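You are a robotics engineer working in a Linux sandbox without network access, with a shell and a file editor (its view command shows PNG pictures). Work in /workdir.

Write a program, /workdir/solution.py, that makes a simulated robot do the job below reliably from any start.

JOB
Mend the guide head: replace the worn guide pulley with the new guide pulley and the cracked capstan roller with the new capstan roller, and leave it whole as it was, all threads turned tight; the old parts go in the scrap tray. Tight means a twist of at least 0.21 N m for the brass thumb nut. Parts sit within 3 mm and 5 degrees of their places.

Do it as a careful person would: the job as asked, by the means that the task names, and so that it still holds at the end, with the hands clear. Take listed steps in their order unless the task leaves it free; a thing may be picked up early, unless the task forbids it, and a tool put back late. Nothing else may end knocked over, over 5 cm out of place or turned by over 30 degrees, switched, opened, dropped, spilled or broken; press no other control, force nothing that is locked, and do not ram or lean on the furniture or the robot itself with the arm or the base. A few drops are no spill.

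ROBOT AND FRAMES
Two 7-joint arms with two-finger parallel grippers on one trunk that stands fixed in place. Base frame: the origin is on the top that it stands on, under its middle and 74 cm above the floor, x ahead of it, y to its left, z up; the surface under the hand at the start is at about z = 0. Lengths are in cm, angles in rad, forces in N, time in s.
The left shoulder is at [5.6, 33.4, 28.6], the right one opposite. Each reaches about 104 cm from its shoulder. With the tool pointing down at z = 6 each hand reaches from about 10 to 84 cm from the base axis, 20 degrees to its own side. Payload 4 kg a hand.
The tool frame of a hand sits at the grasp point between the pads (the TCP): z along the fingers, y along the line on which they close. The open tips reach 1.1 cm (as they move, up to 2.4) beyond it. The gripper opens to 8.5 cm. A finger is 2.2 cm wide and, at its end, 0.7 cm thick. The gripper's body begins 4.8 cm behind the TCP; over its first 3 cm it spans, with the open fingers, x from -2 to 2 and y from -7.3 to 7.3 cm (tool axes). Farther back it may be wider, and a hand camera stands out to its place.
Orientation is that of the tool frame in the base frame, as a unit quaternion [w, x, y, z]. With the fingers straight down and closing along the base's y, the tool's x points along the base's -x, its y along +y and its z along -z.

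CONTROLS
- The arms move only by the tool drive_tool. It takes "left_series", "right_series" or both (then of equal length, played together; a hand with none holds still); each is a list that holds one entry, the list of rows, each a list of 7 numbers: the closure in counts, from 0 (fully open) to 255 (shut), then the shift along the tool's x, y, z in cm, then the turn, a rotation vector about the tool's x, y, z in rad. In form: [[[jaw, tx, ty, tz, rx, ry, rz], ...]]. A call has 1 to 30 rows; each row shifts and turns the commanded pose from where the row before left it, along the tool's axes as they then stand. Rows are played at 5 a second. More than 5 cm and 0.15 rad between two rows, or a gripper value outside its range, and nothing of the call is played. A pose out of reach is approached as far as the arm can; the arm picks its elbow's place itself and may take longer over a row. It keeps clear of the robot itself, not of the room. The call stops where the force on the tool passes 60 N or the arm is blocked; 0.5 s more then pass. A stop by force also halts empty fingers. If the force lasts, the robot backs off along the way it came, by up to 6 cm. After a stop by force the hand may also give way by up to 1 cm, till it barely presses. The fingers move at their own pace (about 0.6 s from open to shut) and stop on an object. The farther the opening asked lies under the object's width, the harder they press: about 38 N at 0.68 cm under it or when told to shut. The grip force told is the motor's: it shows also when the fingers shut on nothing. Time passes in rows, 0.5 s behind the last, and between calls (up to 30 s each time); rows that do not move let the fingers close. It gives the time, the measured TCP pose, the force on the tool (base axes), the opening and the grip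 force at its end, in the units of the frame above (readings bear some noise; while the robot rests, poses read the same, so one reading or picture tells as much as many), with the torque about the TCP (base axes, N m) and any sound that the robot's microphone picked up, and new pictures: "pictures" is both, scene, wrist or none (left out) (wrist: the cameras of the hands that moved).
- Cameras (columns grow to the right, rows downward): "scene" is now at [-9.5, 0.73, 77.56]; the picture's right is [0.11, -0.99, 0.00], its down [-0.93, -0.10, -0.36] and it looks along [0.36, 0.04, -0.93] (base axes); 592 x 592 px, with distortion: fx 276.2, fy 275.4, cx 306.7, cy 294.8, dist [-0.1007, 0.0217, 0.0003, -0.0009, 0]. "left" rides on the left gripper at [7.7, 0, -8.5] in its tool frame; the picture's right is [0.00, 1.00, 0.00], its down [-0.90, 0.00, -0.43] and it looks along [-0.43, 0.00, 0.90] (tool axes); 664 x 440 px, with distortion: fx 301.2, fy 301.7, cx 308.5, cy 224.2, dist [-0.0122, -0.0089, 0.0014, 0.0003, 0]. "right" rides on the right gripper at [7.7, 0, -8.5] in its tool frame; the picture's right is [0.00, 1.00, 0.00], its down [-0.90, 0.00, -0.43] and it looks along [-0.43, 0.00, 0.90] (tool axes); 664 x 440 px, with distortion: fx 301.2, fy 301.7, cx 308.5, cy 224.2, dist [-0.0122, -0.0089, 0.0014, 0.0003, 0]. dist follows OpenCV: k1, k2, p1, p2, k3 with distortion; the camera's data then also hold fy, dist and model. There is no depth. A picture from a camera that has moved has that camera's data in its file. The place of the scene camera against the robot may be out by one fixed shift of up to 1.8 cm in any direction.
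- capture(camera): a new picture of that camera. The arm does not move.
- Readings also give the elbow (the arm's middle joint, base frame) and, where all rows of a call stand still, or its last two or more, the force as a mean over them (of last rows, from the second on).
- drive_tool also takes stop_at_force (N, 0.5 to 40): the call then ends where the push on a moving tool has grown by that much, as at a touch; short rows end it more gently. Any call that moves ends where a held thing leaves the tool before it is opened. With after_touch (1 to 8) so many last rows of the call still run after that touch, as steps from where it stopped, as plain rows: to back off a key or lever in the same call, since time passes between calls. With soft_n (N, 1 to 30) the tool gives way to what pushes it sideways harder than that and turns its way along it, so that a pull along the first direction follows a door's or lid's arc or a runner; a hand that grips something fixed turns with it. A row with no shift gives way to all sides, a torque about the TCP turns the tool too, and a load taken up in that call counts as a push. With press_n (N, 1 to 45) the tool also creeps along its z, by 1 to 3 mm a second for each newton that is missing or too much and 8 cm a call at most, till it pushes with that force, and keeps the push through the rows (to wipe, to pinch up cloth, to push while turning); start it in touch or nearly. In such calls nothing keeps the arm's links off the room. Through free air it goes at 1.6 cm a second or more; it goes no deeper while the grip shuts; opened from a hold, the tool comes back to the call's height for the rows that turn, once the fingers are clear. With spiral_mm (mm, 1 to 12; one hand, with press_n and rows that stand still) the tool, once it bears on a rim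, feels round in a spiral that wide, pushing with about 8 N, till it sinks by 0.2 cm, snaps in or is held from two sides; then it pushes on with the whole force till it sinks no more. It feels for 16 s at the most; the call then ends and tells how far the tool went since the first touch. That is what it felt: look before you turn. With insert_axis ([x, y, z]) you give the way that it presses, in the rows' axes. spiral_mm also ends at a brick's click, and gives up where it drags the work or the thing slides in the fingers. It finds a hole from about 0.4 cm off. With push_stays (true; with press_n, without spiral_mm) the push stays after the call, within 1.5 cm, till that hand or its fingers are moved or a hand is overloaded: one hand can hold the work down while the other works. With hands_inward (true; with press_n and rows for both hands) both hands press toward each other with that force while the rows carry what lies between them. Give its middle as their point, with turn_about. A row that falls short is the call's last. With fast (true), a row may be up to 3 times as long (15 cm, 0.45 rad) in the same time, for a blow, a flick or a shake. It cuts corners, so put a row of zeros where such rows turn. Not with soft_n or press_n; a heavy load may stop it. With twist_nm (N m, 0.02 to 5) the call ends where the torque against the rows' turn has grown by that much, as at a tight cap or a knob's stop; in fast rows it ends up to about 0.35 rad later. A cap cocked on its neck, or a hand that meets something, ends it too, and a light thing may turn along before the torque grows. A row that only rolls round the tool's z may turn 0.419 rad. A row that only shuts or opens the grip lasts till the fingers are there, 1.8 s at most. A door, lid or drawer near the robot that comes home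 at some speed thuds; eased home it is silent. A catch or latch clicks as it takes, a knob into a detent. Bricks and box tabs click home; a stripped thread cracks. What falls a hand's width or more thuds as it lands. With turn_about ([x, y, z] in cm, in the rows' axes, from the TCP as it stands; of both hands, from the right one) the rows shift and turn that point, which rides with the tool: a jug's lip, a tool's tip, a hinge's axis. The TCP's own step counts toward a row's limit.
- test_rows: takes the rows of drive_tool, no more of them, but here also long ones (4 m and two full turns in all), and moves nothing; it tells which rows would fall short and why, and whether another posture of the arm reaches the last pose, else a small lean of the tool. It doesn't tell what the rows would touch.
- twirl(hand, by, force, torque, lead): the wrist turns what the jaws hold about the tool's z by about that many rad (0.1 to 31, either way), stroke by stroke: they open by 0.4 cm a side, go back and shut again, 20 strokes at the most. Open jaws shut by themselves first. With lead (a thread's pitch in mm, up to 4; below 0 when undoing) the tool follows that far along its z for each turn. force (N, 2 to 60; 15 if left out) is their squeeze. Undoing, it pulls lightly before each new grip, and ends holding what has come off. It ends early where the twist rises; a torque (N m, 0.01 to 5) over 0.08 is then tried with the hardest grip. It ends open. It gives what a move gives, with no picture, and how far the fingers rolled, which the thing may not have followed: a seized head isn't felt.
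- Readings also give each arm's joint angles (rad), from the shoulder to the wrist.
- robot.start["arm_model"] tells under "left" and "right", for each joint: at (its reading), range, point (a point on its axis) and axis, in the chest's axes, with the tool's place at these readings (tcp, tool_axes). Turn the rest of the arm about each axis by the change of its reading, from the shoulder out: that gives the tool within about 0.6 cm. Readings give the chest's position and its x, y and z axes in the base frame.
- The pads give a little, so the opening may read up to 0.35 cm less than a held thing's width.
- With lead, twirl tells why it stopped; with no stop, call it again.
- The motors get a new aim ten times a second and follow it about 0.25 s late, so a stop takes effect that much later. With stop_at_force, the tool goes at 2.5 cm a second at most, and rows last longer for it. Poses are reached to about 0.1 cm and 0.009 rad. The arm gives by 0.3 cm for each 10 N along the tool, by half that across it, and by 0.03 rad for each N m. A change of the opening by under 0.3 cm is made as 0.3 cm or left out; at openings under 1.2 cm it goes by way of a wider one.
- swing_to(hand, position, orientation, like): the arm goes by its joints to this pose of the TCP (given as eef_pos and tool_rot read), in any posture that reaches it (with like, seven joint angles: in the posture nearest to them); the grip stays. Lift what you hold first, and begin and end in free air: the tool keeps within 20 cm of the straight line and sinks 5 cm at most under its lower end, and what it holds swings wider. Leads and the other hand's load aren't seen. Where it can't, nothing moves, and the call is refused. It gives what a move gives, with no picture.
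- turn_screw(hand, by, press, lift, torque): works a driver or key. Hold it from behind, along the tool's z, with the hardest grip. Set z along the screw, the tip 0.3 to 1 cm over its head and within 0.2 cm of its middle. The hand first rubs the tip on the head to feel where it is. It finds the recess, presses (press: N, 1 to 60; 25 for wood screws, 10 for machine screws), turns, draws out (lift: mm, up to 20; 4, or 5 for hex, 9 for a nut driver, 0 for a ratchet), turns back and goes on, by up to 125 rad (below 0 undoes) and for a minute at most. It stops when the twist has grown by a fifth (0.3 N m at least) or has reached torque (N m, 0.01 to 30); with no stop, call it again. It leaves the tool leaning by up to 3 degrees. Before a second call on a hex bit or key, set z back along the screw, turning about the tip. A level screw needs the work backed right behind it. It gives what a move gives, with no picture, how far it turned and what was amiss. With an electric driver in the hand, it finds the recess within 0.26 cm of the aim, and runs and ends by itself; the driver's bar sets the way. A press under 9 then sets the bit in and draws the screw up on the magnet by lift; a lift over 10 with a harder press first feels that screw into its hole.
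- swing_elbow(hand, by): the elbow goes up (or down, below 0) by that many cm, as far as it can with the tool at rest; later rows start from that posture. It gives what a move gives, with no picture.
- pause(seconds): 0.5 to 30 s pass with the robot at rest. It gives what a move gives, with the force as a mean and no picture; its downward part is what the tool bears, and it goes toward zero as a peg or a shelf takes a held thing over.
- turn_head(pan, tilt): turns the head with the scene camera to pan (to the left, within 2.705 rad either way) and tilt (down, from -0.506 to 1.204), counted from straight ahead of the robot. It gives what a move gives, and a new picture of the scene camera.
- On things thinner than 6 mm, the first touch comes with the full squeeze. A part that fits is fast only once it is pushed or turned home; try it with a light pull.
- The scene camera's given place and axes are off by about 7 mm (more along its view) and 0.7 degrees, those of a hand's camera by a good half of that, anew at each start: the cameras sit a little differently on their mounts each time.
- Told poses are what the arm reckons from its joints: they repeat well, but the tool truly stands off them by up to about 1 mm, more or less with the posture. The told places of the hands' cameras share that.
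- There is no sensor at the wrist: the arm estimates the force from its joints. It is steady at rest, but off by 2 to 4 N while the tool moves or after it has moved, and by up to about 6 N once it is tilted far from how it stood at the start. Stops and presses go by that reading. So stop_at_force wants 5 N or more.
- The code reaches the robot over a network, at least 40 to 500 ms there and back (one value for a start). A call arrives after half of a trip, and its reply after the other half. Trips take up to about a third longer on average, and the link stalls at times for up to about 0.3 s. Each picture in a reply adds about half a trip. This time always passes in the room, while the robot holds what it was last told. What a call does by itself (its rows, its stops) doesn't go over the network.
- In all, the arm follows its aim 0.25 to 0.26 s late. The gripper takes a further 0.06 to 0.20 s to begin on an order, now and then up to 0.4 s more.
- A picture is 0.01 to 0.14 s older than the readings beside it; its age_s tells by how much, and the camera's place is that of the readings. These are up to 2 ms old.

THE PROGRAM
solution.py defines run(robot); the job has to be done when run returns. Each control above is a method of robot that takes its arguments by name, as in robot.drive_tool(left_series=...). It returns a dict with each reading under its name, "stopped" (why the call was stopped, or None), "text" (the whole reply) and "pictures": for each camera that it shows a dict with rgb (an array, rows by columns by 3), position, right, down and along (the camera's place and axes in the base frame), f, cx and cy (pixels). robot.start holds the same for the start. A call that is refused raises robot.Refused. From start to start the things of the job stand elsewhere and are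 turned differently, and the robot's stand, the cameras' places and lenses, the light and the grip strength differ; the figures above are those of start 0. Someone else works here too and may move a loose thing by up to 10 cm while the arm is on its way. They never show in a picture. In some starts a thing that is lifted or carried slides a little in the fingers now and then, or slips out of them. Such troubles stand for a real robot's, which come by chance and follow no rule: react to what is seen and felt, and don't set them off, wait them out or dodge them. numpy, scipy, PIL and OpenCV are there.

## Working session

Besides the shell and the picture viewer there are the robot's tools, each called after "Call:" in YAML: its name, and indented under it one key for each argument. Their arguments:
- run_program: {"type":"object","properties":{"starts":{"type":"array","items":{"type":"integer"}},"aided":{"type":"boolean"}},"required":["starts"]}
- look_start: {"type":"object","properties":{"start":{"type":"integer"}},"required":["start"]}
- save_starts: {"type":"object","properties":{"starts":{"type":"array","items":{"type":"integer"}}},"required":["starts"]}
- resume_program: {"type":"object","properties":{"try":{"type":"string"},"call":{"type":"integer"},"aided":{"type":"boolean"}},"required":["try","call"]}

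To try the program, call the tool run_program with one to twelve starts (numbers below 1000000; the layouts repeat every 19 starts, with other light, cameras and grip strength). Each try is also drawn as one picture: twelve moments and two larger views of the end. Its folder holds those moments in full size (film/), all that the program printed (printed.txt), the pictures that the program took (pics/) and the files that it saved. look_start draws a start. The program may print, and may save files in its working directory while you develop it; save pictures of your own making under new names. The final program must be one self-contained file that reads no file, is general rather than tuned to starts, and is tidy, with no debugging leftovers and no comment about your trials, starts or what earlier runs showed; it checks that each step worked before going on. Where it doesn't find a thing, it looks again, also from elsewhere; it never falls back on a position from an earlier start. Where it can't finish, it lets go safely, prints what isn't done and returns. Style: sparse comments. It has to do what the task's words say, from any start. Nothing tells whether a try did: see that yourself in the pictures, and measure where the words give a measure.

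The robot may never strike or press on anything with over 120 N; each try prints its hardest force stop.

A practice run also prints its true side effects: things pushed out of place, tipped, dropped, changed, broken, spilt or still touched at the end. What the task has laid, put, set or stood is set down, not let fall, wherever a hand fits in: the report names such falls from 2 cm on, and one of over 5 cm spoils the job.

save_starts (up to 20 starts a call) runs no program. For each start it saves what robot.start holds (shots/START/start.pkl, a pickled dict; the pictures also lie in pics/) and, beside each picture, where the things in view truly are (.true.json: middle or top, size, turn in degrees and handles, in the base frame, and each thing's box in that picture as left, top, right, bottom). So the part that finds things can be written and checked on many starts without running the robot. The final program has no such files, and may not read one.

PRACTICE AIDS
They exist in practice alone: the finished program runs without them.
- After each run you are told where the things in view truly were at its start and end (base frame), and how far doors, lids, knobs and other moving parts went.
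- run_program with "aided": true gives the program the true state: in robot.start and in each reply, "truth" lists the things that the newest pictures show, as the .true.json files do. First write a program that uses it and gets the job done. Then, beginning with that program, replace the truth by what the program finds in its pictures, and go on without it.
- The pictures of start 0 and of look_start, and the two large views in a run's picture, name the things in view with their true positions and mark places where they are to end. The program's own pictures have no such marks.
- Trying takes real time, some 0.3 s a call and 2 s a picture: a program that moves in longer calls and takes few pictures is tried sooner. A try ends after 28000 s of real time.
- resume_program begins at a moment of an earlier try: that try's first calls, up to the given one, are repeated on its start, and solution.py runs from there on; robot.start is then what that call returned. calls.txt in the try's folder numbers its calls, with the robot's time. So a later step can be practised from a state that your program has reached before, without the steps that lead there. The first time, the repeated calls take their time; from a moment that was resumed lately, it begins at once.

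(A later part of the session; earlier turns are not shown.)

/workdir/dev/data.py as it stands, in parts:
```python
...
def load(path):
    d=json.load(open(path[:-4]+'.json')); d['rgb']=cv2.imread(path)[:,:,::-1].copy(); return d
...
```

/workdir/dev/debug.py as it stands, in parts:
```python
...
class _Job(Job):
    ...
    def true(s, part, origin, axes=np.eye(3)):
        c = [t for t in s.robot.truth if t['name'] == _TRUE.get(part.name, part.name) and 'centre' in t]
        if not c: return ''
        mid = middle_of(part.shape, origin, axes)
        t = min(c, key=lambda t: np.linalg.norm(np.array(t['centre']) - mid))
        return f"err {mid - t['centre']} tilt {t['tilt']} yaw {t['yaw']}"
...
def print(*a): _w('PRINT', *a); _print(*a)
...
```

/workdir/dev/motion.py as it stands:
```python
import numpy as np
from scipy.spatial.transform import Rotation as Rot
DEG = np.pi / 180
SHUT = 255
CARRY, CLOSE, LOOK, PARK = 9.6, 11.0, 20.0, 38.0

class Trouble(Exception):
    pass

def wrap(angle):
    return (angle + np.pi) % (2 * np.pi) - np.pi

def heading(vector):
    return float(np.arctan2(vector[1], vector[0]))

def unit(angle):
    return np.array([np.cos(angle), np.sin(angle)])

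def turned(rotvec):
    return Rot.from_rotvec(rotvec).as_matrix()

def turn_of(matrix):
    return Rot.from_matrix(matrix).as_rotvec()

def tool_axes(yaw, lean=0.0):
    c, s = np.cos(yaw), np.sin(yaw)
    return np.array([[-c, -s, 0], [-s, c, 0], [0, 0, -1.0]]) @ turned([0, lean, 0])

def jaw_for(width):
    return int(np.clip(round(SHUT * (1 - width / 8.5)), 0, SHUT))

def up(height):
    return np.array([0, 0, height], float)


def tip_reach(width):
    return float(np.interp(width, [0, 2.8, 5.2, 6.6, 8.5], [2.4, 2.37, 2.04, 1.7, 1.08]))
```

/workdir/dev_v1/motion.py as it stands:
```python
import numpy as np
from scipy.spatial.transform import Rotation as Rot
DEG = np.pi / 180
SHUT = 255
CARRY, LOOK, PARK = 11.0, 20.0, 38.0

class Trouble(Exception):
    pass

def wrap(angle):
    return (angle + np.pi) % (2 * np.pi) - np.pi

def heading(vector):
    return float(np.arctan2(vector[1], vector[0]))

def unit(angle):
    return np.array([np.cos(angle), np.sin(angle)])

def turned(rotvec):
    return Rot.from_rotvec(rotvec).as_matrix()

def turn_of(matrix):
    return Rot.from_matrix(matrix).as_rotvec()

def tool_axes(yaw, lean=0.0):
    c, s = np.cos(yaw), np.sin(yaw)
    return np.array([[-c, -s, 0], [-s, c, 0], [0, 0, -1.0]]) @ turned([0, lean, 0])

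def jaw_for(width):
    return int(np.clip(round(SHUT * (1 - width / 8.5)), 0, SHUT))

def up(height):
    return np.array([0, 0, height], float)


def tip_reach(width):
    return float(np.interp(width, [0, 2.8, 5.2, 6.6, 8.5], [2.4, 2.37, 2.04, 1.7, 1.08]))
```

```bash
cd /workdir; L(){ grep -v -E "^   #|undo|spin" runs/$1/log.txt | cut -c1-200; }; L 025_start44 | sed -n '/STEP refit/,$p' | head -70; L 025_start44 | grep -E "set_down|survey"
```

```text
[287 544s] STEP refit the bridge bar
[291 548s] plate [ 25.32 -10.25] 269.60 seat moved [0.06 0.  ]
[293 551s] spot bridge bar True from z 19.97 [32.95 -7.21  0.  ] q 0.81 err [-0.05 -0.11  0.  ] tilt 0 yaw -90.0
[294 551s] grip right turn 180.00 lean 45.00 open 4.40 room -0.06 cost 7.28
[297 559s] spot bridge bar True from z 9.59 [32.93 -7.2   0.  ] q 0.99 err [-0.07 -0.1   0.  ] tilt 0 yaw -90.0
[299 560s] spot bridge bar True from z 4.32 [32.94 -7.19  0.  ] q 1.00 err [-0.06 -0.09  0.  ] tilt 0 yaw -90.0
[301 562s] spot bridge bar True from z 2.63 [32.96 -7.18  0.  ] q 0.99 err [-0.04 -0.08  0.  ] tilt 0 yaw -90.0
[304 565s] set_down [53.82  9.25  0.  ] 149.60 lean 44.90 [array([25.38,  5.12]), array([40.89,  7.83]), array([36.7 , 11.49]), array([40.57, 18.82]), array([32.54,  7.94])]
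[306 568s] inspect True [-0.35  0.06  3.36] was [-0.37  0.    3.33] tilt [35.53 -0.18] q 0.96 w 2.39 err [ 0.02 -0.09 -0.07] tilt 6 yaw -31.0
[312 577s] spot bridge bar True from z 16.91 [53.95  9.33  0.  ] q 0.74 err [ 0.15 -0.07 -0.9 ] tilt 4 yaw -30.0
[320 606s] spot bridge bar True from z 37.78 [53.59  9.87  0.  ] q 0.58 err [-0.21  0.47 -0.9 ] tilt 4 yaw -30.0
[322 606s] grip right turn 180.00 lean 30.00 open 4.40 room 2.00 cost 1.93
[324 611s] spot bridge bar True from z 9.64 [53.76  9.24  0.  ] q 0.18 err [-0.04 -0.16 -0.9 ] tilt 4 yaw -30.0
[326 612s] spot bridge bar False from z 4.53 [53.76  9.24  0.  ]
PRINT mount bridge bar: it has been moved
[326 612s] RECOVER
[333 626s] plate [ 25.28 -10.19] 269.72 seat moved [-0.04  0.05]
[341 657s] spot bridge bar False from z 27.89 [ 13.28 -10.19   4.71]
[343 661s] spot bridge bar False from z 28.03 [13.28  9.81  4.71]
[345 663s] spot bridge bar False from z 27.94 [30.28  9.81  4.71]
[347 668s] spot bridge bar False from z 28.00 [ 30.28 -10.19   4.71]
[353 680s] study bridge bar [ 55.48 -17.7    0.  ] 3 False q 0 err [  1.68 -27.1   -0.9 ] tilt 4 yaw -30.0
[355 683s] spot bridge bar False from z 28.04 [ 30.28 -32.19   4.71]
[361 694s] study bridge bar [ 46.5  -32.64   0.  ] 3 False q 0 err [ -7.3  -42.04  -0.9 ] tilt 4 yaw -30.0
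[363 699s] spot bridge bar False from z 38.10 [ 13.28 -32.19   4.71]
[369 711s] study bridge bar [ 44.4  -29.95   0.  ] 3 False q 0 err [ -9.4  -39.35  -0.9 ] tilt 4 yaw -30.0
PRINT mount bridge bar: it was not found
[369 711s] RECOVER
[375 723s] plate [ 25.27 -10.24] 269.68 seat moved [-0.01 -0.05]
[382 752s] spot bridge bar False from z 37.81 [ 48.33 -32.22   0.  ]
[385 763s] spot bridge bar False from z 27.82 [ 13.27 -10.24   4.71]
[390 773s] spot bridge bar False from z 28.06 [13.27  9.76  4.71]
[396 784s] study bridge bar [48.97 12.6   0.  ] 3 True q 0.96 [53.75  9.33  1.38] [ 0.05 -0.07  1.  ] fallen True err [-0.05 -0.07 -0.02] tilt 4 yaw -30.0
[397 784s] grip right turn 0.00 lean 30.00 open 4.40 room 1.00 cost 1.86
PRINT mount bridge bar: the arm fell short
[399 790s] RECOVER
PRINT mount bridge bar: the arm fell short
[402 794s] RECOVER
PRINT mount bridge bar: the arm fell short
[404 797s] RECOVER
PRINT mount bridge bar: the arm fell short
[406 798s] RECOVER
PRINT mount bridge bar: the arm fell short
[408 800s] RECOVER
PRINT mount bridge bar: the arm fell short
PRINT Not done: refit the bridge bar; screw a thumb nut tight; screw a thumb nut tight; check the finished work
[410 802s] RECOVER
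[21 51s] survey [ 25.44 -10.04   4.71] [26.28 14.32 -3.13] [-0.13 -0.1   0.69] [-0.14  0.26  0.62] worn [ 25.45 -15.84   1.2 ] [15.2  -1.29  0.  ] [ 22.61 -31.35   0.  ]
[58 158s] set_down [44.92 13.95  0.  ] 270.03 lean -0.35 []
[105 280s] set_down [11.89 13.82  0.  ] 179.88 lean -0.03 [array([25.38,  5.12])]
[133 327s] set_down [32.87 -7.21  0.  ] 269.89 lean 0.00 [array([25.38,  5.12]), array([40.89,  7.83]), array([36.7 , 11.49]), array([40.57, 18.82]), array([32.54,  7.94])]
[153 356s] set_down [23.14 11.81  0.4 ] -89.96 lean 0.00 [array([25.38,  5.12]), array([40.89,  7.83]), array([36.7 , 11.49]), array([40.57, 18.82]), array([32.54,  7.94])]
[177 391s] set_down [16.27 -1.21  0.  ] 209.75 lean -14.82 [array([25.38,  5.12]), array([40.89,  7.83]), array([36.7 , 11.49]), array([40.57, 18.82]), array([32.54,  7.94])]
[224 453s] set_down [28.68 16.05  0.4 ] -89.99 lean 0.00 [array([25.38,  5.12]), array([40.89,  7.83]), array([36.7 , 11.49]), array([40.57, 18.82]), array([32.54,  7.94])]
[252 493s] set_down [50.78 12.26  0.  ] 149.69 lean 29.93 [array([25.38,  5.12]), array([40.89,  7.83]), array([36.7 , 11.49]), array([40.57, 18.82]), array([32.54,  7.94])]
[304 565s] set_down [53.82  9.25  0.  ] 149.60 lean 44.90 [array([25.38,  5.12]), array([40.89,  7.83]), array([36.7 , 11.49]), array([40.57, 18.82]), array([32.54,  7.94])]
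```

View /workdir/runs/025_start44/film.png

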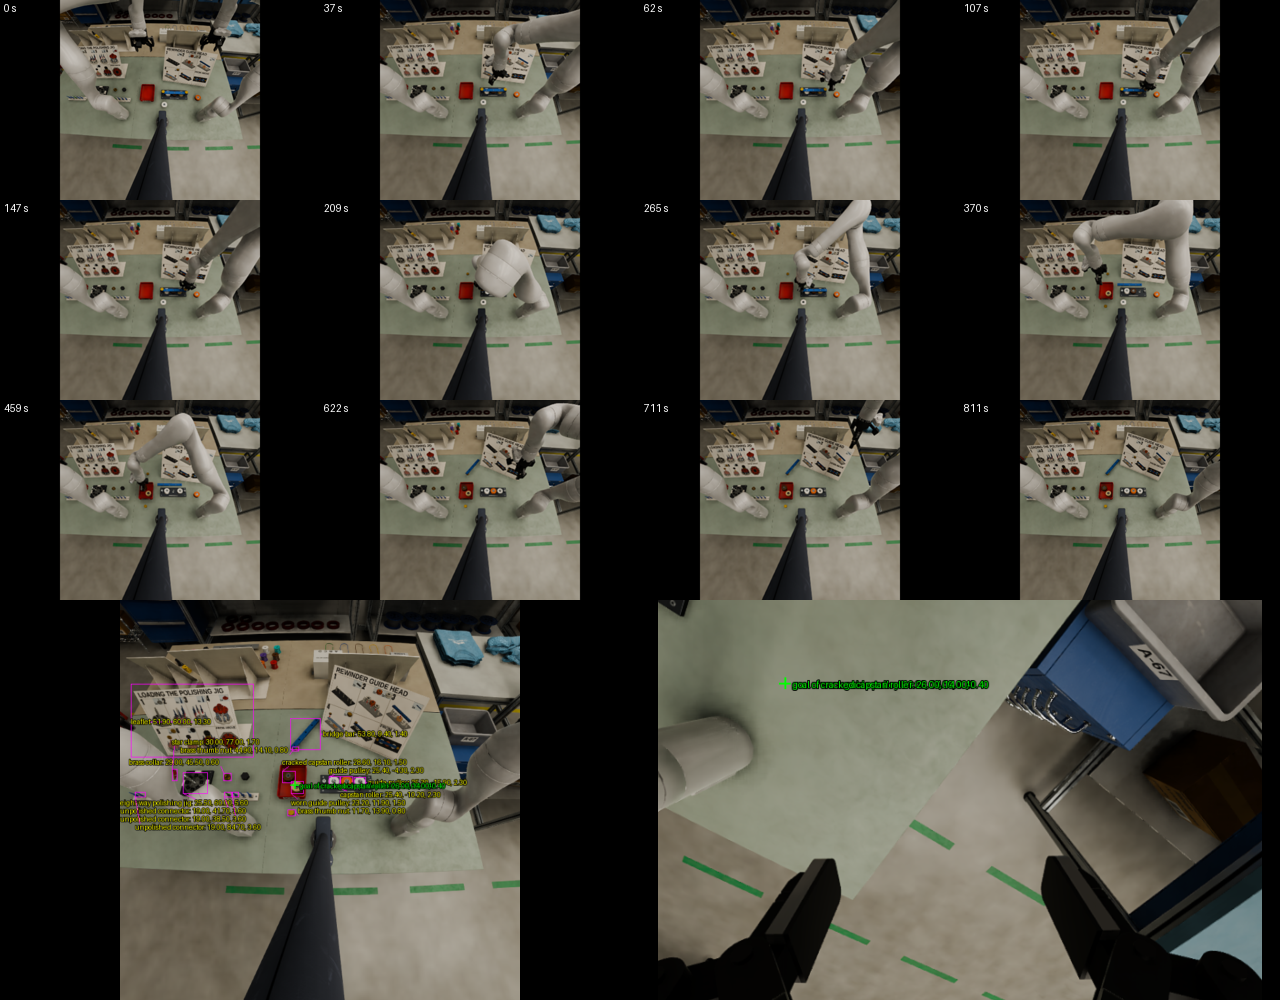

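```bash
cd /workdir; L(){ grep -v -E "^   #|undo|spin" runs/$1/log.txt | cut -c1-200; }; for s in 39 42 45 46 48 49 50; do echo == $s; L 025_start$s | grep -E "set_down|survey|grip " | cut -c1-150 | awk '!/grip right turn [-0-9.]* lean 0.00/' | head -14; done; cat > /tmp/a.py <<'E'
import json
for s in (0,6):
  T=json.load(open(f'/workdir/shots/{s}/pics/000_scene.true.json'))
  T=T if isinstance(T,list) else T.get('things',T)
  for t in T:
    if 'leaf' in t['name']: print(t)
E
dev/py /tmp/a.py
```

```text
== 39
[19 43s] survey [30.52  9.99  4.71] [31.43 34.58 -3.14] [-0.08 -0.01 -0.65] [-0.74 -0.14  0.06] worn [30.51  4.19  1.2 ] [ 17.04 -15.52   0.  ] [ 28.4
[56 152s] set_down [26.03 -8.02  0.  ] 269.90 lean -0.10 []
[101 278s] set_down [17.13 15.98  0.  ] 270.73 lean 0.05 []
[122 314s] set_down [41.14 -6.64  0.  ] 270.68 lean 0.08 []
[142 346s] set_down [28.28 31.83  0.4 ] 269.87 lean 0.00 []
[157 368s] grip right turn 0.00 lean -15.00 open 6.72 room 2.81 cost 0.73
[166 378s] set_down [ 30.67 -14.13   0.  ] 300.60 lean -15.03 []
[213 441s] set_down [33.73 36.25  0.4 ] -90.06 lean 12.00 []
[230 468s] grip right turn 0.00 lean -15.00 open 7.12 room 6.28 cost 0.73
[239 479s] set_down [ 35.17 -23.15   0.  ] 270.66 lean -15.19 []
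== 42
[20 48s] survey [25.39 14.97  4.71] [26.32 39.35  3.13] [-0.33  0.02 -0.76] [0.26 0.19 0.28] worn [25.39  9.17  1.2 ] [13.47  6.06  0.  ] [27.82 -3.62
[57 164s] set_down [38.89 -1.52  0.  ] 270.05 lean -0.06 []
[102 304s] set_down [11.88 13.33  0.  ] 270.04 lean 0.10 []
[123 345s] set_down [35.85 14.8   0.  ] 270.10 lean 0.24 []
[143 379s] set_down [23.17 36.79  0.4 ] -89.98 lean 12.00 []
[158 404s] grip right turn -30.00 lean -15.00 open 6.72 room 2.60 cost 0.79
[167 417s] set_down [13.28  7.3   0.  ] 240.03 lean -14.88 []
[178 433s] grip right turn -15.00 lean -15.00 open 6.72 room 2.75 cost 0.76
[187 446s] set_down [13.28  7.3   0.  ] 240.03 lean -14.87 []
[198 462s] grip right turn -15.00 lean -15.00 open 6.72 room 2.75 cost 0.76
[207 475s] set_down [13.28  7.3   0.  ] 240.03 lean -15.01 []
[218 492s] grip right turn -15.00 lean -15.00 open 6.72 room 2.75 cost 0.76
[227 505s] set_down [13.28  7.3   0.  ] 240.03 lean -15.11 []
[241 526s] grip right turn -15.00 lean -15.00 open 6.72 room 2.75 cost 0.76
== 45
[19 46s] survey [30.5  -4.96  4.71] [31.64 19.59 -0.  ] [-0.18  0.31 -0.12] [-0.12  0.12  0.38] worn [ 30.49 -10.76   1.2 ] [ 31.19 -21.65   0.  ] [ 2
[56 155s] set_down [ 36.49 -27.47   0.  ] 299.94 lean -0.05 []
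[101 284s] set_down [18.42  8.5   0.  ] 269.80 lean -0.26 []
[122 321s] set_down [40.97 -5.08  0.  ] 269.88 lean 0.16 []
[142 354s] set_down [28.26 16.89  0.4 ] 269.87 lean 0.00 []
[295 593s] set_down [33.66 21.1   0.4 ] -89.82 lean 0.00 []
[312 621s] grip right turn -45.00 lean -15.00 open 7.12 room 6.10 cost 0.82
[321 633s] set_down [ 36.44 -38.11   0.  ] 269.84 lean -15.03 []
== 46
[19 45s] survey [30.5   5.02  4.71] [30.68 29.65  0.01] [ 0.31  0.08 -0.65] [ 0.13 -0.35  0.24] worn [30.5  -0.78  1.2 ] [ 28.55 -22.54   0.  ] [16.94
[56 155s] set_down [ 34.98 -12.99   0.  ] 270.07 lean -0.07 []
[101 287s] set_down [16.96 15.52  0.  ] 269.89 lean 0.31 []
[124 331s] set_down [18.37  9.46  0.  ] 240.42 lean 0.16 [array([ 38.87, -38.27])]
[144 363s] set_down [28.32 27.07  0.4 ] -89.70 lean 0.00 [array([ 38.87, -38.27])]
[167 398s] grip right turn -45.00 lean -15.00 open 6.72 room 7.31 cost 0.82
[176 410s] set_down [ 34.87 -23.52   0.  ] 270.36 lean -14.91 [array([ 38.87, -38.27])]
[223 481s] set_down [33.7  31.21  0.4 ] -90.25 lean 12.00 [array([ 38.87, -38.27])]
== 48
[20 46s] survey [25.42 14.99  4.71] [25.96 39.25 -3.14] [-0.07 -0.08  0.07] [-0.06 -0.3  -0.19] worn [25.43  9.19  1.2 ] [15.84 14.22  0.  ] [33.79 -7
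[57 155s] set_down [22.41 -6.02  0.  ] 270.08 lean 0.13 []
[102 288s] set_down [35.92 22.38  0.  ] 360.02 lean 0.10 []
[135 342s] set_down [ 32.83 -18.17   0.  ] 210.34 lean 0.08 []
[155 376s] set_down [23.2  36.79  0.4 ] -89.95 lean 12.00 []
[206 450s] set_down [28.6 41.2  0.4] -89.91 lean 22.00 []
== 49
[19 40s] survey [30.47  4.91  4.71] [31.39 30.28  0.01] [-0.45  0.37 -0.44] [-0.16  0.05 -0.35] worn [30.47 -0.89  1.2 ] [43.36 -5.94  0.  ] [21.08 -3
[56 143s] set_down [ 34.95 -13.1    0.  ] 270.02 lean 0.14 []
[101 265s] set_down [16.94 15.22  0.  ] 269.80 lean -0.14 []
[122 298s] set_down [40.97 10.59  0.  ] 269.55 lean 0.08 []
[142 325s] set_down [28.27 26.69  0.4 ] 269.88 lean 0.00 []
[193 392s] set_down [33.75 31.08  0.4 ] -90.10 lean 12.00 []
== 50
[19 44s] survey [30.57 14.98  4.71] [31.11 40.14  3.14] [0.23 0.24 0.39] [-0.09  0.43  0.05] worn [30.56  9.18  1.2 ] [18.35 -1.    0.  ] [40.99  9.43
[56 154s] set_down [35.1  -3.02  0.  ] 269.90 lean -0.05 []
[101 285s] set_down [17.04 14.94  0.  ] 269.70 lean -0.26 []
[122 318s] set_down [ 27.6 -12.    0. ] 269.68 lean 0.16 []
[142 349s] set_down [28.5  36.77  0.4 ] -90.08 lean 12.00 []
[170 416s] set_down [18.64  7.48  0.  ] 239.56 lean -0.40 []
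[194 461s] set_down [28.49 36.74  0.4 ] -90.09 lean 12.00 []
[265 569s] set_down [33.92 41.07  0.4 ] 269.89 lean 22.00 []
{'name': 'leaflet', 'centre': [61.6, 2.1, 13.3], 'size': [42.0, 19.3, 26.5], 'yaw': -96.0, 'tilt': 0, 'foot_top_z': [0.0, 26.5], 'box': [261, 99, 401, 219]}
{'name': 'leaflet', 'centre': [47.1, -21.0, 13.3], 'size': [42.0, 19.3, 26.5], 'yaw': -98.0, 'tilt': 0, 'foot_top_z': [0.0, 26.5], 'box': [298, 101, 501, 242]}
```

```bash
cd /workdir; L(){ grep -v -E "^   #|undo|spin" runs/$1/log.txt | cut -c1-170; }; L 025_start44 | sed -n '1,/STEP scrap/p' | grep -v -E "pull|plate|inspect" | head -40;  L 025_start50 | sed -n '/STEP scrap the cracked/,$p' | head -60
```

```text
[0 0s] STEP find the guide head, the tray and the new parts
   ! 6 drive_tool [-1.56, -0.387, -2.142, 2.194, -0.468, 0.787, 2.8] [25.36, -10.01, 13.97]
   ! 8 drive_tool [-1.126, 0.021, -1.965, 1.634, 0.017, 1.511, 2.236] [25.32, -9.92, 38.01]
   ! 9 swing_to [0.833, 0.33, -0.058, 1.225, 0.019, 1.588, 1.988] [34.89, 1.48, 37.96]
[21 51s] tray [(array([26.28, 14.32]), -180, 0.98, 88), (array([26.28, 14.32]), -180, 0.98, 88), (array([26.28, 14.32]), -180, 0.98, 88)]
[21 51s] survey [ 25.44 -10.04   4.71] [26.28 14.32 -3.13] [-0.13 -0.1   0.69] [-0.14  0.26  0.62] worn [ 25.45 -15.84   1.2 ] [15.2  -1.29  0.  ] [ 22.61 -31.35   0.  ]
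[21 51s] STEP take off a thumb nut
   ! 29 drive_tool [0.14, 0.407, -0.565, 2.489, 0.634, 0.37, 1.63] [25.43, -20.01, 7.26]
   ! 30 drive_tool [1.037, 0.368, 0.581, 2.513, -0.583, 0.375, -0.977] [25.41, -19.99, 7.32]
   ! 31 drive_tool [1.042, 0.367, 0.579, 2.52, -0.586, 0.363, -0.981] [25.38, -19.99, 7.32]
   ! 33 drive_tool [0.67, 0.333, 0.105, 2.499, -0.105, 0.316, -0.951] [25.45, -19.97, 7.45]
   ! 34 drive_tool [0.667, 0.337, 0.103, 2.501, -0.103, 0.309, -0.944] [25.45, -20.06, 7.33]
   ! 36 drive_tool [0.672, 0.332, 0.11, 2.499, -0.112, 0.314, -0.782] [25.5, -20.02, 7.45]
   ! 37 drive_tool [0.672, 0.332, 0.108, 2.503, -0.108, 0.311, -0.778] [25.35, -20.12, 7.43]
   ! 39 drive_tool [0.698, 0.325, 0.148, 2.508, -0.168, 0.312, -0.723] [25.37, -20.07, 7.57]
   ! 40 drive_tool [0.716, 0.328, 0.162, 2.501, -0.155, 0.323, -0.738] [25.45, -20.1, 7.57]
   ! 42 drive_tool [0.733, 0.326, 0.187, 2.498, -0.178, 0.332, -0.785] [25.46, -20.07, 7.63]
   ! 43 drive_tool [0.733, 0.326, 0.185, 2.498, -0.178, 0.332, -0.785] [25.46, -20.07, 7.64]
   ! 45 drive_tool [0.712, 0.321, 0.168, 2.505, -0.182, 0.321, -0.792] [25.37, -20.08, 7.7]
   ! 46 drive_tool [0.733, 0.325, 0.182, 2.498, -0.168, 0.33, -0.808] [25.5, -20.07, 7.7]
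   ! 48 drive_tool [0.709, 0.318, 0.15, 2.498, -0.138, 0.33, -0.806] [25.46, -20.01, 7.81]
   ! 49 drive_tool [0.702, 0.323, 0.147, 2.501, -0.136, 0.325, -0.799] [25.43, -20.08, 7.7]
   ! 51 drive_tool [0.688, 0.316, 0.122, 2.492, -0.101, 0.34, -0.831] [25.42, -20.03, 7.89]
   ! 52 drive_tool [0.667, 0.319, 0.106, 2.498, -0.112, 0.328, -0.81] [25.4, -20.02, 7.77]
[58 158s] set_down [44.92 13.95  0.  ] 270.03 lean -0.35 []
[66 174s] spot brass thumb nut True from z 12.01 [44.82 14.03  0.  ] q 1.00 err [-0.08 -0.07 -0.05] tilt 0 yaw -16.0
[66 174s] STEP take off a thumb nut
[105 280s] set_down [11.89 13.82  0.  ] 179.88 lean -0.03 [array([25.38,  5.12])]
[114 300s] spot brass thumb nut True from z 12.02 [11.68 13.86  0.  ] q 1.00 err [-0.02 -0.04 -0.05] tilt 0 yaw -98.0
[114 300s] STEP take off the bridge bar
   ! 129 drive_tool [0.724, 0.466, -0.187, 2.311, 0.241, 0.379, 0.452] [25.37, -10.14, 6.16]
   ! 130 drive_tool [0.724, 0.466, -0.185, 2.311, 0.241, 0.379, 0.452] [25.41, -10.15, 6.13]
[133 327s] set_down [32.87 -7.21  0.  ] 269.89 lean 0.00 [array([25.38,  5.12]), array([40.89,  7.83]), array([36.7 , 11.49]), array([40.57, 18.82]), array([32.54,  7.94]
[141 338s] spot bridge bar True from z 17.00 [32.91 -7.19  0.  ] q 1.00 err [-0.09 -0.09  0.  ] tilt 0 yaw -90.0
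[251 548s] STEP scrap the cracked capstan roller
[253 551s] tray [(array([31.21, 38.87]), 180, 0.94, 88), (array([31.21, 38.87]), 180, 0.95, 88), (array([31.21, 38.87]), 180, 0.95, 88), (array([31.21, 38.87]), 0, 0.94, 
[258 558s] plate [30.63 14.97] 269.70 seat moved [-0.02 -0.  ]
[265 569s] set_down [33.92 41.07  0.4 ] 269.89 lean 22.00 []
PRINT scrap cracked capstan roller: it slipped out of the fingers
[266 571s] RECOVER
[269 575s] tray [(array([31.16, 39.23]), 180, 0.9, 88), (array([31.42, 37.2 ]), 90, 0.31, 88), (array([31.16, 39.23]), 180, 0.89, 88), (array([31.16, 39.23]), 0, 0.9, 88)
[313 682s] study cracked capstan roller [33.38 29.59  0.  ] 3 True q 0.83 [33.12 30.77  2.65] [ 0.12 -0.72  0.69] fallen True err [ 0.12 -0.03  0.05] tilt 134 yaw 55.0
[338 744s] study cracked capstan roller [40.52  9.53  0.  ] 3 False q 1.00 err [  7.52 -21.27  -1.5 ] tilt 134 yaw 55.0
[356 787s] study cracked capstan roller [ 43.23 -23.22   0.  ] 3 False q 0.04 err [ 10.23 -54.02  -1.5 ] tilt 134 yaw 55.0
PRINT scrap cracked capstan roller: it was not found
[356 787s] RECOVER
[359 799s] tray [(array([31.06, 39.36]), 180, 0.93, 88), (array([31.3 , 37.34]), 90, 0.3, 88), (array([31.06, 39.36]), 180, 0.93, 88), (array([31.06, 39.36]), 180, 0.93, 
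[376 838s] study cracked capstan roller [13.42 -9.52  0.  ] 3 False q 0.09 err [-19.58 -40.32  -1.5 ] tilt 134 yaw 55.0
[386 863s] study cracked capstan roller [40.45  9.73  0.  ] 3 False q 1.00 err [  7.45 -21.07  -1.5 ] tilt 134 yaw 55.0
[399 898s] study cracked capstan roller [ 50.74 -23.62   0.  ] 3 False q 0.02 err [ 17.74 -54.42  -1.5 ] tilt 134 yaw 55.0
[407 917s] study cracked capstan roller [16.73 13.5   0.  ] 3 False q 0.22 err [-16.27 -17.3   -1.5 ] tilt 134 yaw 55.0
PRINT scrap cracked capstan roller: the arm fell short
[409 923s] RECOVER
PRINT scrap cracked capstan roller: the arm fell short
[412 926s] RECOVER
PRINT scrap cracked capstan roller: the arm fell short
[415 928s] RECOVER
PRINT scrap cracked capstan roller: the arm fell short
[418 931s] RECOVER
PRINT scrap cracked capstan roller: the arm fell short
[421 934s] RECOVER
PRINT scrap cracked capstan roller: the arm fell short
PRINT Not done: scrap the cracked capstan roller; fit the new capstan roller; refit the bridge bar; screw a thumb nut tight; screw a thumb nut tight; check the finished w
[424 936s] RECOVER
PRINT withdraw : the arm fell short
[427 939s] RECOVER
[428 940s] RECOVER
PRINT withdraw : the arm fell short
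[431 942s] RECOVER
[432 943s] RECOVER
PRINT withdraw : the arm fell short
PRINT The hand could not be withdrawn.
```

```bash
cd /workdir; cat > /tmp/a.py <<'E'
from data import *
from motion import *
for run,ns in (('025_start44',(399,402,404)),('025_start50',(409,412)),('025_start48',None)):
  S,table=pickle.load(open(f'runs/{run}/states.pkl','rb'))
  for n in ns or [k for k in S if 110<k<135]:
    st=S[n]; h=st['hands'][st['hand']]; rot=h['rot']; yaw=heading(rot[:2,1])-np.pi/2
    print(run,n,st['hand'],h['pos'],'r',np.linalg.norm(h['pos'][:2]-h['shoulder']).round(1),'z',rot[:,2],np.array(h['joints']),'model',round(wrap(np.pi+h['sense']*(yaw-heading(h['pos'][:2]-h['shoulder']))),2))
E
dev/py /tmp/a.py; L(){ grep -v -E "undo|spin" runs/$1/log.txt | cut -c1-200; }; L 025_start48 | sed -n '/STEP take off the bridge/,/STEP scrap/p'; L 025_start50 | sed -n '/STEP scrap the cracked/,$p' | grep -E "^   " | head -40;  L 025_start45 | sed -n '/STEP scrap the cracked/,/STEP fit/p' | grep -v tray
```

```text
025_start44 399 0 [58.69  8.45 13.84] r 67.0 z [-0.018  0.012 -1.   ] [ 0.635  1.04  -0.066  0.696  0.037  1.412  2.101] model 2.11
025_start44 402 0 [58.5   8.48 21.86] r 66.9 z [-0.016  0.015 -1.   ] [ 0.641  1.012 -0.079  0.503  0.045  1.632  2.096] model 2.11
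025_start44 404 0 [58.45  8.45 28.17] r 66.9 z [-0.013  0.017 -1.   ] [ 0.656  1.133 -0.047  0.026  0.023  1.984  2.108] model 2.11
025_start50 409 0 [ 9.01 20.52 14.29] r 53.6 z [-0.005 -0.003 -1.   ] [ 1.478  0.688 -0.054  1.415  0.033  1.045  2.007] model 2.03
025_start50 412 0 [ 9.42 20.61 13.12] r 53.7 z [-0.005 -0.005 -1.   ] [ 1.47   0.705 -0.056  1.424  0.037  1.019  2.012] model 2.04
025_start48 112 0 [35.76 22.34 19.48] r 62.8 z [-0.002  0.    -1.   ] [ 0.803  0.979 -0.806  0.866  0.642  1.496  1.758] model 2.06
025_start48 115 0 [35.68 22.29 24.96] r 62.7 z [ 0.004  0.002 -1.   ] [ 0.845  0.932 -0.77   0.742  0.597  1.618  1.808] model 2.07
[110 302s] STEP take off the bridge bar
PRINT set_aside bridge bar: the arm fell short
[112 307s] RECOVER
PRINT set_aside bridge bar: the arm fell short
[115 312s] RECOVER
[128 333s] plate [25.33 14.83] 270.34 seat moved [-0.09 -0.05]
[135 342s] set_down [ 32.83 -18.17   0.  ] 210.34 lean 0.08 []
[137 345s] inspect True [-0.1  -0.03  2.55] was [-0.05 -0.    2.54] tilt [ 0.21 -0.01] q 0.96 w 2.39 err [-0.06  0.05 -0.06] tilt 0 yaw -150.0
   ! 138 drive_tool [0.421, 0.546, -0.11, 2.307, 0.197, 0.295, -0.176] [32.84, -18.07, 3.59]
   ! 139 drive_tool [0.431, 0.578, -0.094, 2.311, 0.204, 0.257, -0.182] [32.91, -18.06, 2.54]
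   ! 140 drive_tool [0.433, 0.581, -0.093, 2.314, 0.206, 0.251, -0.182] [32.89, -18.1, 2.44]
[143 356s] spot bridge bar True from z 17.09 [ 32.81 -18.05   0.  ] q 1.00 err [-0.09  0.05  0.  ] tilt 0 yaw -150.0
[143 356s] STEP scrap the worn guide pulley
   # 266 571.30 stopped in row 6 (right hand): the held thing left the tool; the commanded pose is now the measured one
[199 445s] STEP scrap the cracked capstan roller
[206 458s] plate [30.46 -5.07] 269.92 seat moved [-0.02  0.03]
   # 212 469.00 stopped in row 2 (right hand): the held thing left the tool; the commanded pose is now the measured one
PRINT scrap cracked capstan roller: it slipped out of the fingers
[212 469s] RECOVER
[223 491s] study cracked capstan roller [30.51 -5.11  0.  ] 3 True q 0.82 [30.48 -5.07  1.9 ] [ 0. -0.  1.] fallen False err [-0.02  0.03 -0.4 ] tilt 0 yaw -93.0
[225 500s] spot cracked capstan roller True from z 20.07 [30.47 -5.03  0.8 ] q 1.00 err [-0.03  0.07 -0.4 ] tilt 0 yaw -93.0
[226 500s] grip right turn 0.00 lean 0.00 open 7.12 room 0.77 cost 0.81
[228 508s] spot cracked capstan roller True from z 10.12 [30.49 -5.26  0.8 ] q 0.91 err [-0.01 -0.16 -0.4 ] tilt 0 yaw -93.0
[230 509s] spot cracked capstan roller True from z 6.20 [30.52 -5.31  0.8 ] q 0.81 err [ 0.02 -0.21 -0.4 ] tilt 0 yaw -93.0
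[232 512s] spot cracked capstan roller False from z 3.21 [30.52 -5.31  0.8 ]
PRINT scrap cracked capstan roller: it has been moved
[232 512s] RECOVER
[238 522s] spot cracked capstan roller True from z 20.02 [30.5  -5.19  0.8 ] q 1.00 err [-0.   -0.09 -0.4 ] tilt 0 yaw -93.0
[240 524s] spot cracked capstan roller True from z 20.02 [30.48 -5.19  0.8 ] q 1.00 err [-0.02 -0.09 -0.4 ] tilt 0 yaw -93.0
[241 524s] grip right turn 0.00 lean 0.00 open 7.12 room 0.77 cost 0.81
[243 527s] spot cracked capstan roller True from z 10.16 [30.47 -5.25  0.8 ] q 0.93 err [-0.03 -0.15 -0.4 ] tilt 0 yaw -93.0
[245 529s] spot cracked capstan roller True from z 6.13 [30.49 -5.3   0.8 ] q 0.81 err [-0.01 -0.2  -0.4 ] tilt 0 yaw -93.0
[247 532s] spot cracked capstan roller False from z 3.27 [30.49 -5.3   0.8 ]
PRINT scrap cracked capstan roller: it has been moved
[247 532s] RECOVER
[253 542s] spot cracked capstan roller True from z 19.96 [30.49 -5.18  0.8 ] q 1.00 err [-0.01 -0.08 -0.4 ] tilt 0 yaw -93.0
[255 543s] spot cracked capstan roller True from z 19.95 [30.46 -5.17  0.8 ] q 1.00 err [-0.04 -0.07 -0.4 ] tilt 0 yaw -93.0
[256 543s] grip right turn 0.00 lean 0.00 open 7.12 room 0.77 cost 0.81
[258 547s] spot cracked capstan roller True from z 10.16 [30.47 -5.24  0.8 ] q 0.91 err [-0.03 -0.14 -0.4 ] tilt 0 yaw -93.0
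[260 548s] spot cracked capstan roller True from z 6.19 [30.49 -5.29  0.8 ] q 0.82 err [-0.01 -0.19 -0.4 ] tilt 0 yaw -93.0
[262 551s] spot cracked capstan roller False from z 3.22 [30.49 -5.29  0.8 ]
PRINT scrap cracked capstan roller: it has been moved
[262 551s] RECOVER
[268 561s] spot cracked capstan roller True from z 20.01 [30.51 -5.16  0.8 ] q 1.00 err [ 0.01 -0.06 -0.4 ] tilt 0 yaw -93.0
[270 563s] spot cracked capstan roller True from z 19.98 [30.5  -5.17  0.8 ] q 1.00 err [ 0.   -0.07 -0.4 ] tilt 0 yaw -93.0
[271 563s] grip right turn 0.00 lean 0.00 open 7.12 room 0.77 cost 0.81
[273 566s] spot cracked capstan roller True from z 10.15 [30.48 -5.23  0.8 ] q 0.93 err [-0.02 -0.13 -0.4 ] tilt 0 yaw -93.0
[275 567s] spot cracked capstan roller True from z 6.20 [30.47 -5.29  0.8 ] q 0.84 err [-0.03 -0.19 -0.4 ] tilt 0 yaw -93.0
[277 570s] spot cracked capstan roller False from z 3.25 [30.47 -5.29  0.8 ]
PRINT scrap cracked capstan roller: it has been moved
[277 570s] RECOVER
[283 580s] spot cracked capstan roller True from z 19.86 [30.52 -5.18  0.8 ] q 1.00 err [ 0.02 -0.08 -0.4 ] tilt 0 yaw -93.0
[285 582s] spot cracked capstan roller True from z 19.97 [30.49 -5.18  0.8 ] q 1.00 err [-0.01 -0.08 -0.4 ] tilt 0 yaw -93.0
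[286 582s] grip right turn 0.00 lean 0.00 open 7.12 room 0.77 cost 0.81
[288 584s] spot cracked capstan roller True from z 10.10 [30.48 -5.23  0.8 ] q 0.91 err [-0.02 -0.13 -0.4 ] tilt 0 yaw -93.0
[290 586s] spot cracked capstan roller True from z 6.23 [30.48 -5.29  0.8 ] q 0.86 err [-0.02 -0.19 -0.4 ] tilt 0 yaw -93.0
[292 589s] spot cracked capstan roller True from z 3.15 [30.5  -5.32  0.8 ] q 0.56 err [-0.   -0.22 -0.4 ] tilt 0 yaw -93.0
[295 593s] set_down [33.66 21.1   0.4 ] -89.82 lean 0.00 []
[297 596s] inspect True [0.14 0.   2.03] was [-0.07  0.    2.4 ] tilt [ 0.46 -0.01] q 1.00 w 5.12 err [-0.    0.05 -0.03] tilt 0 yaw -93.0
[303 606s] spot cracked capstan roller True from z 12.09 [33.74 21.16  0.4 ] q 1.00 err [0.04 0.06 0.  ] tilt 0 yaw -92.0
[305 609s] STEP fit the new capstan roller
```

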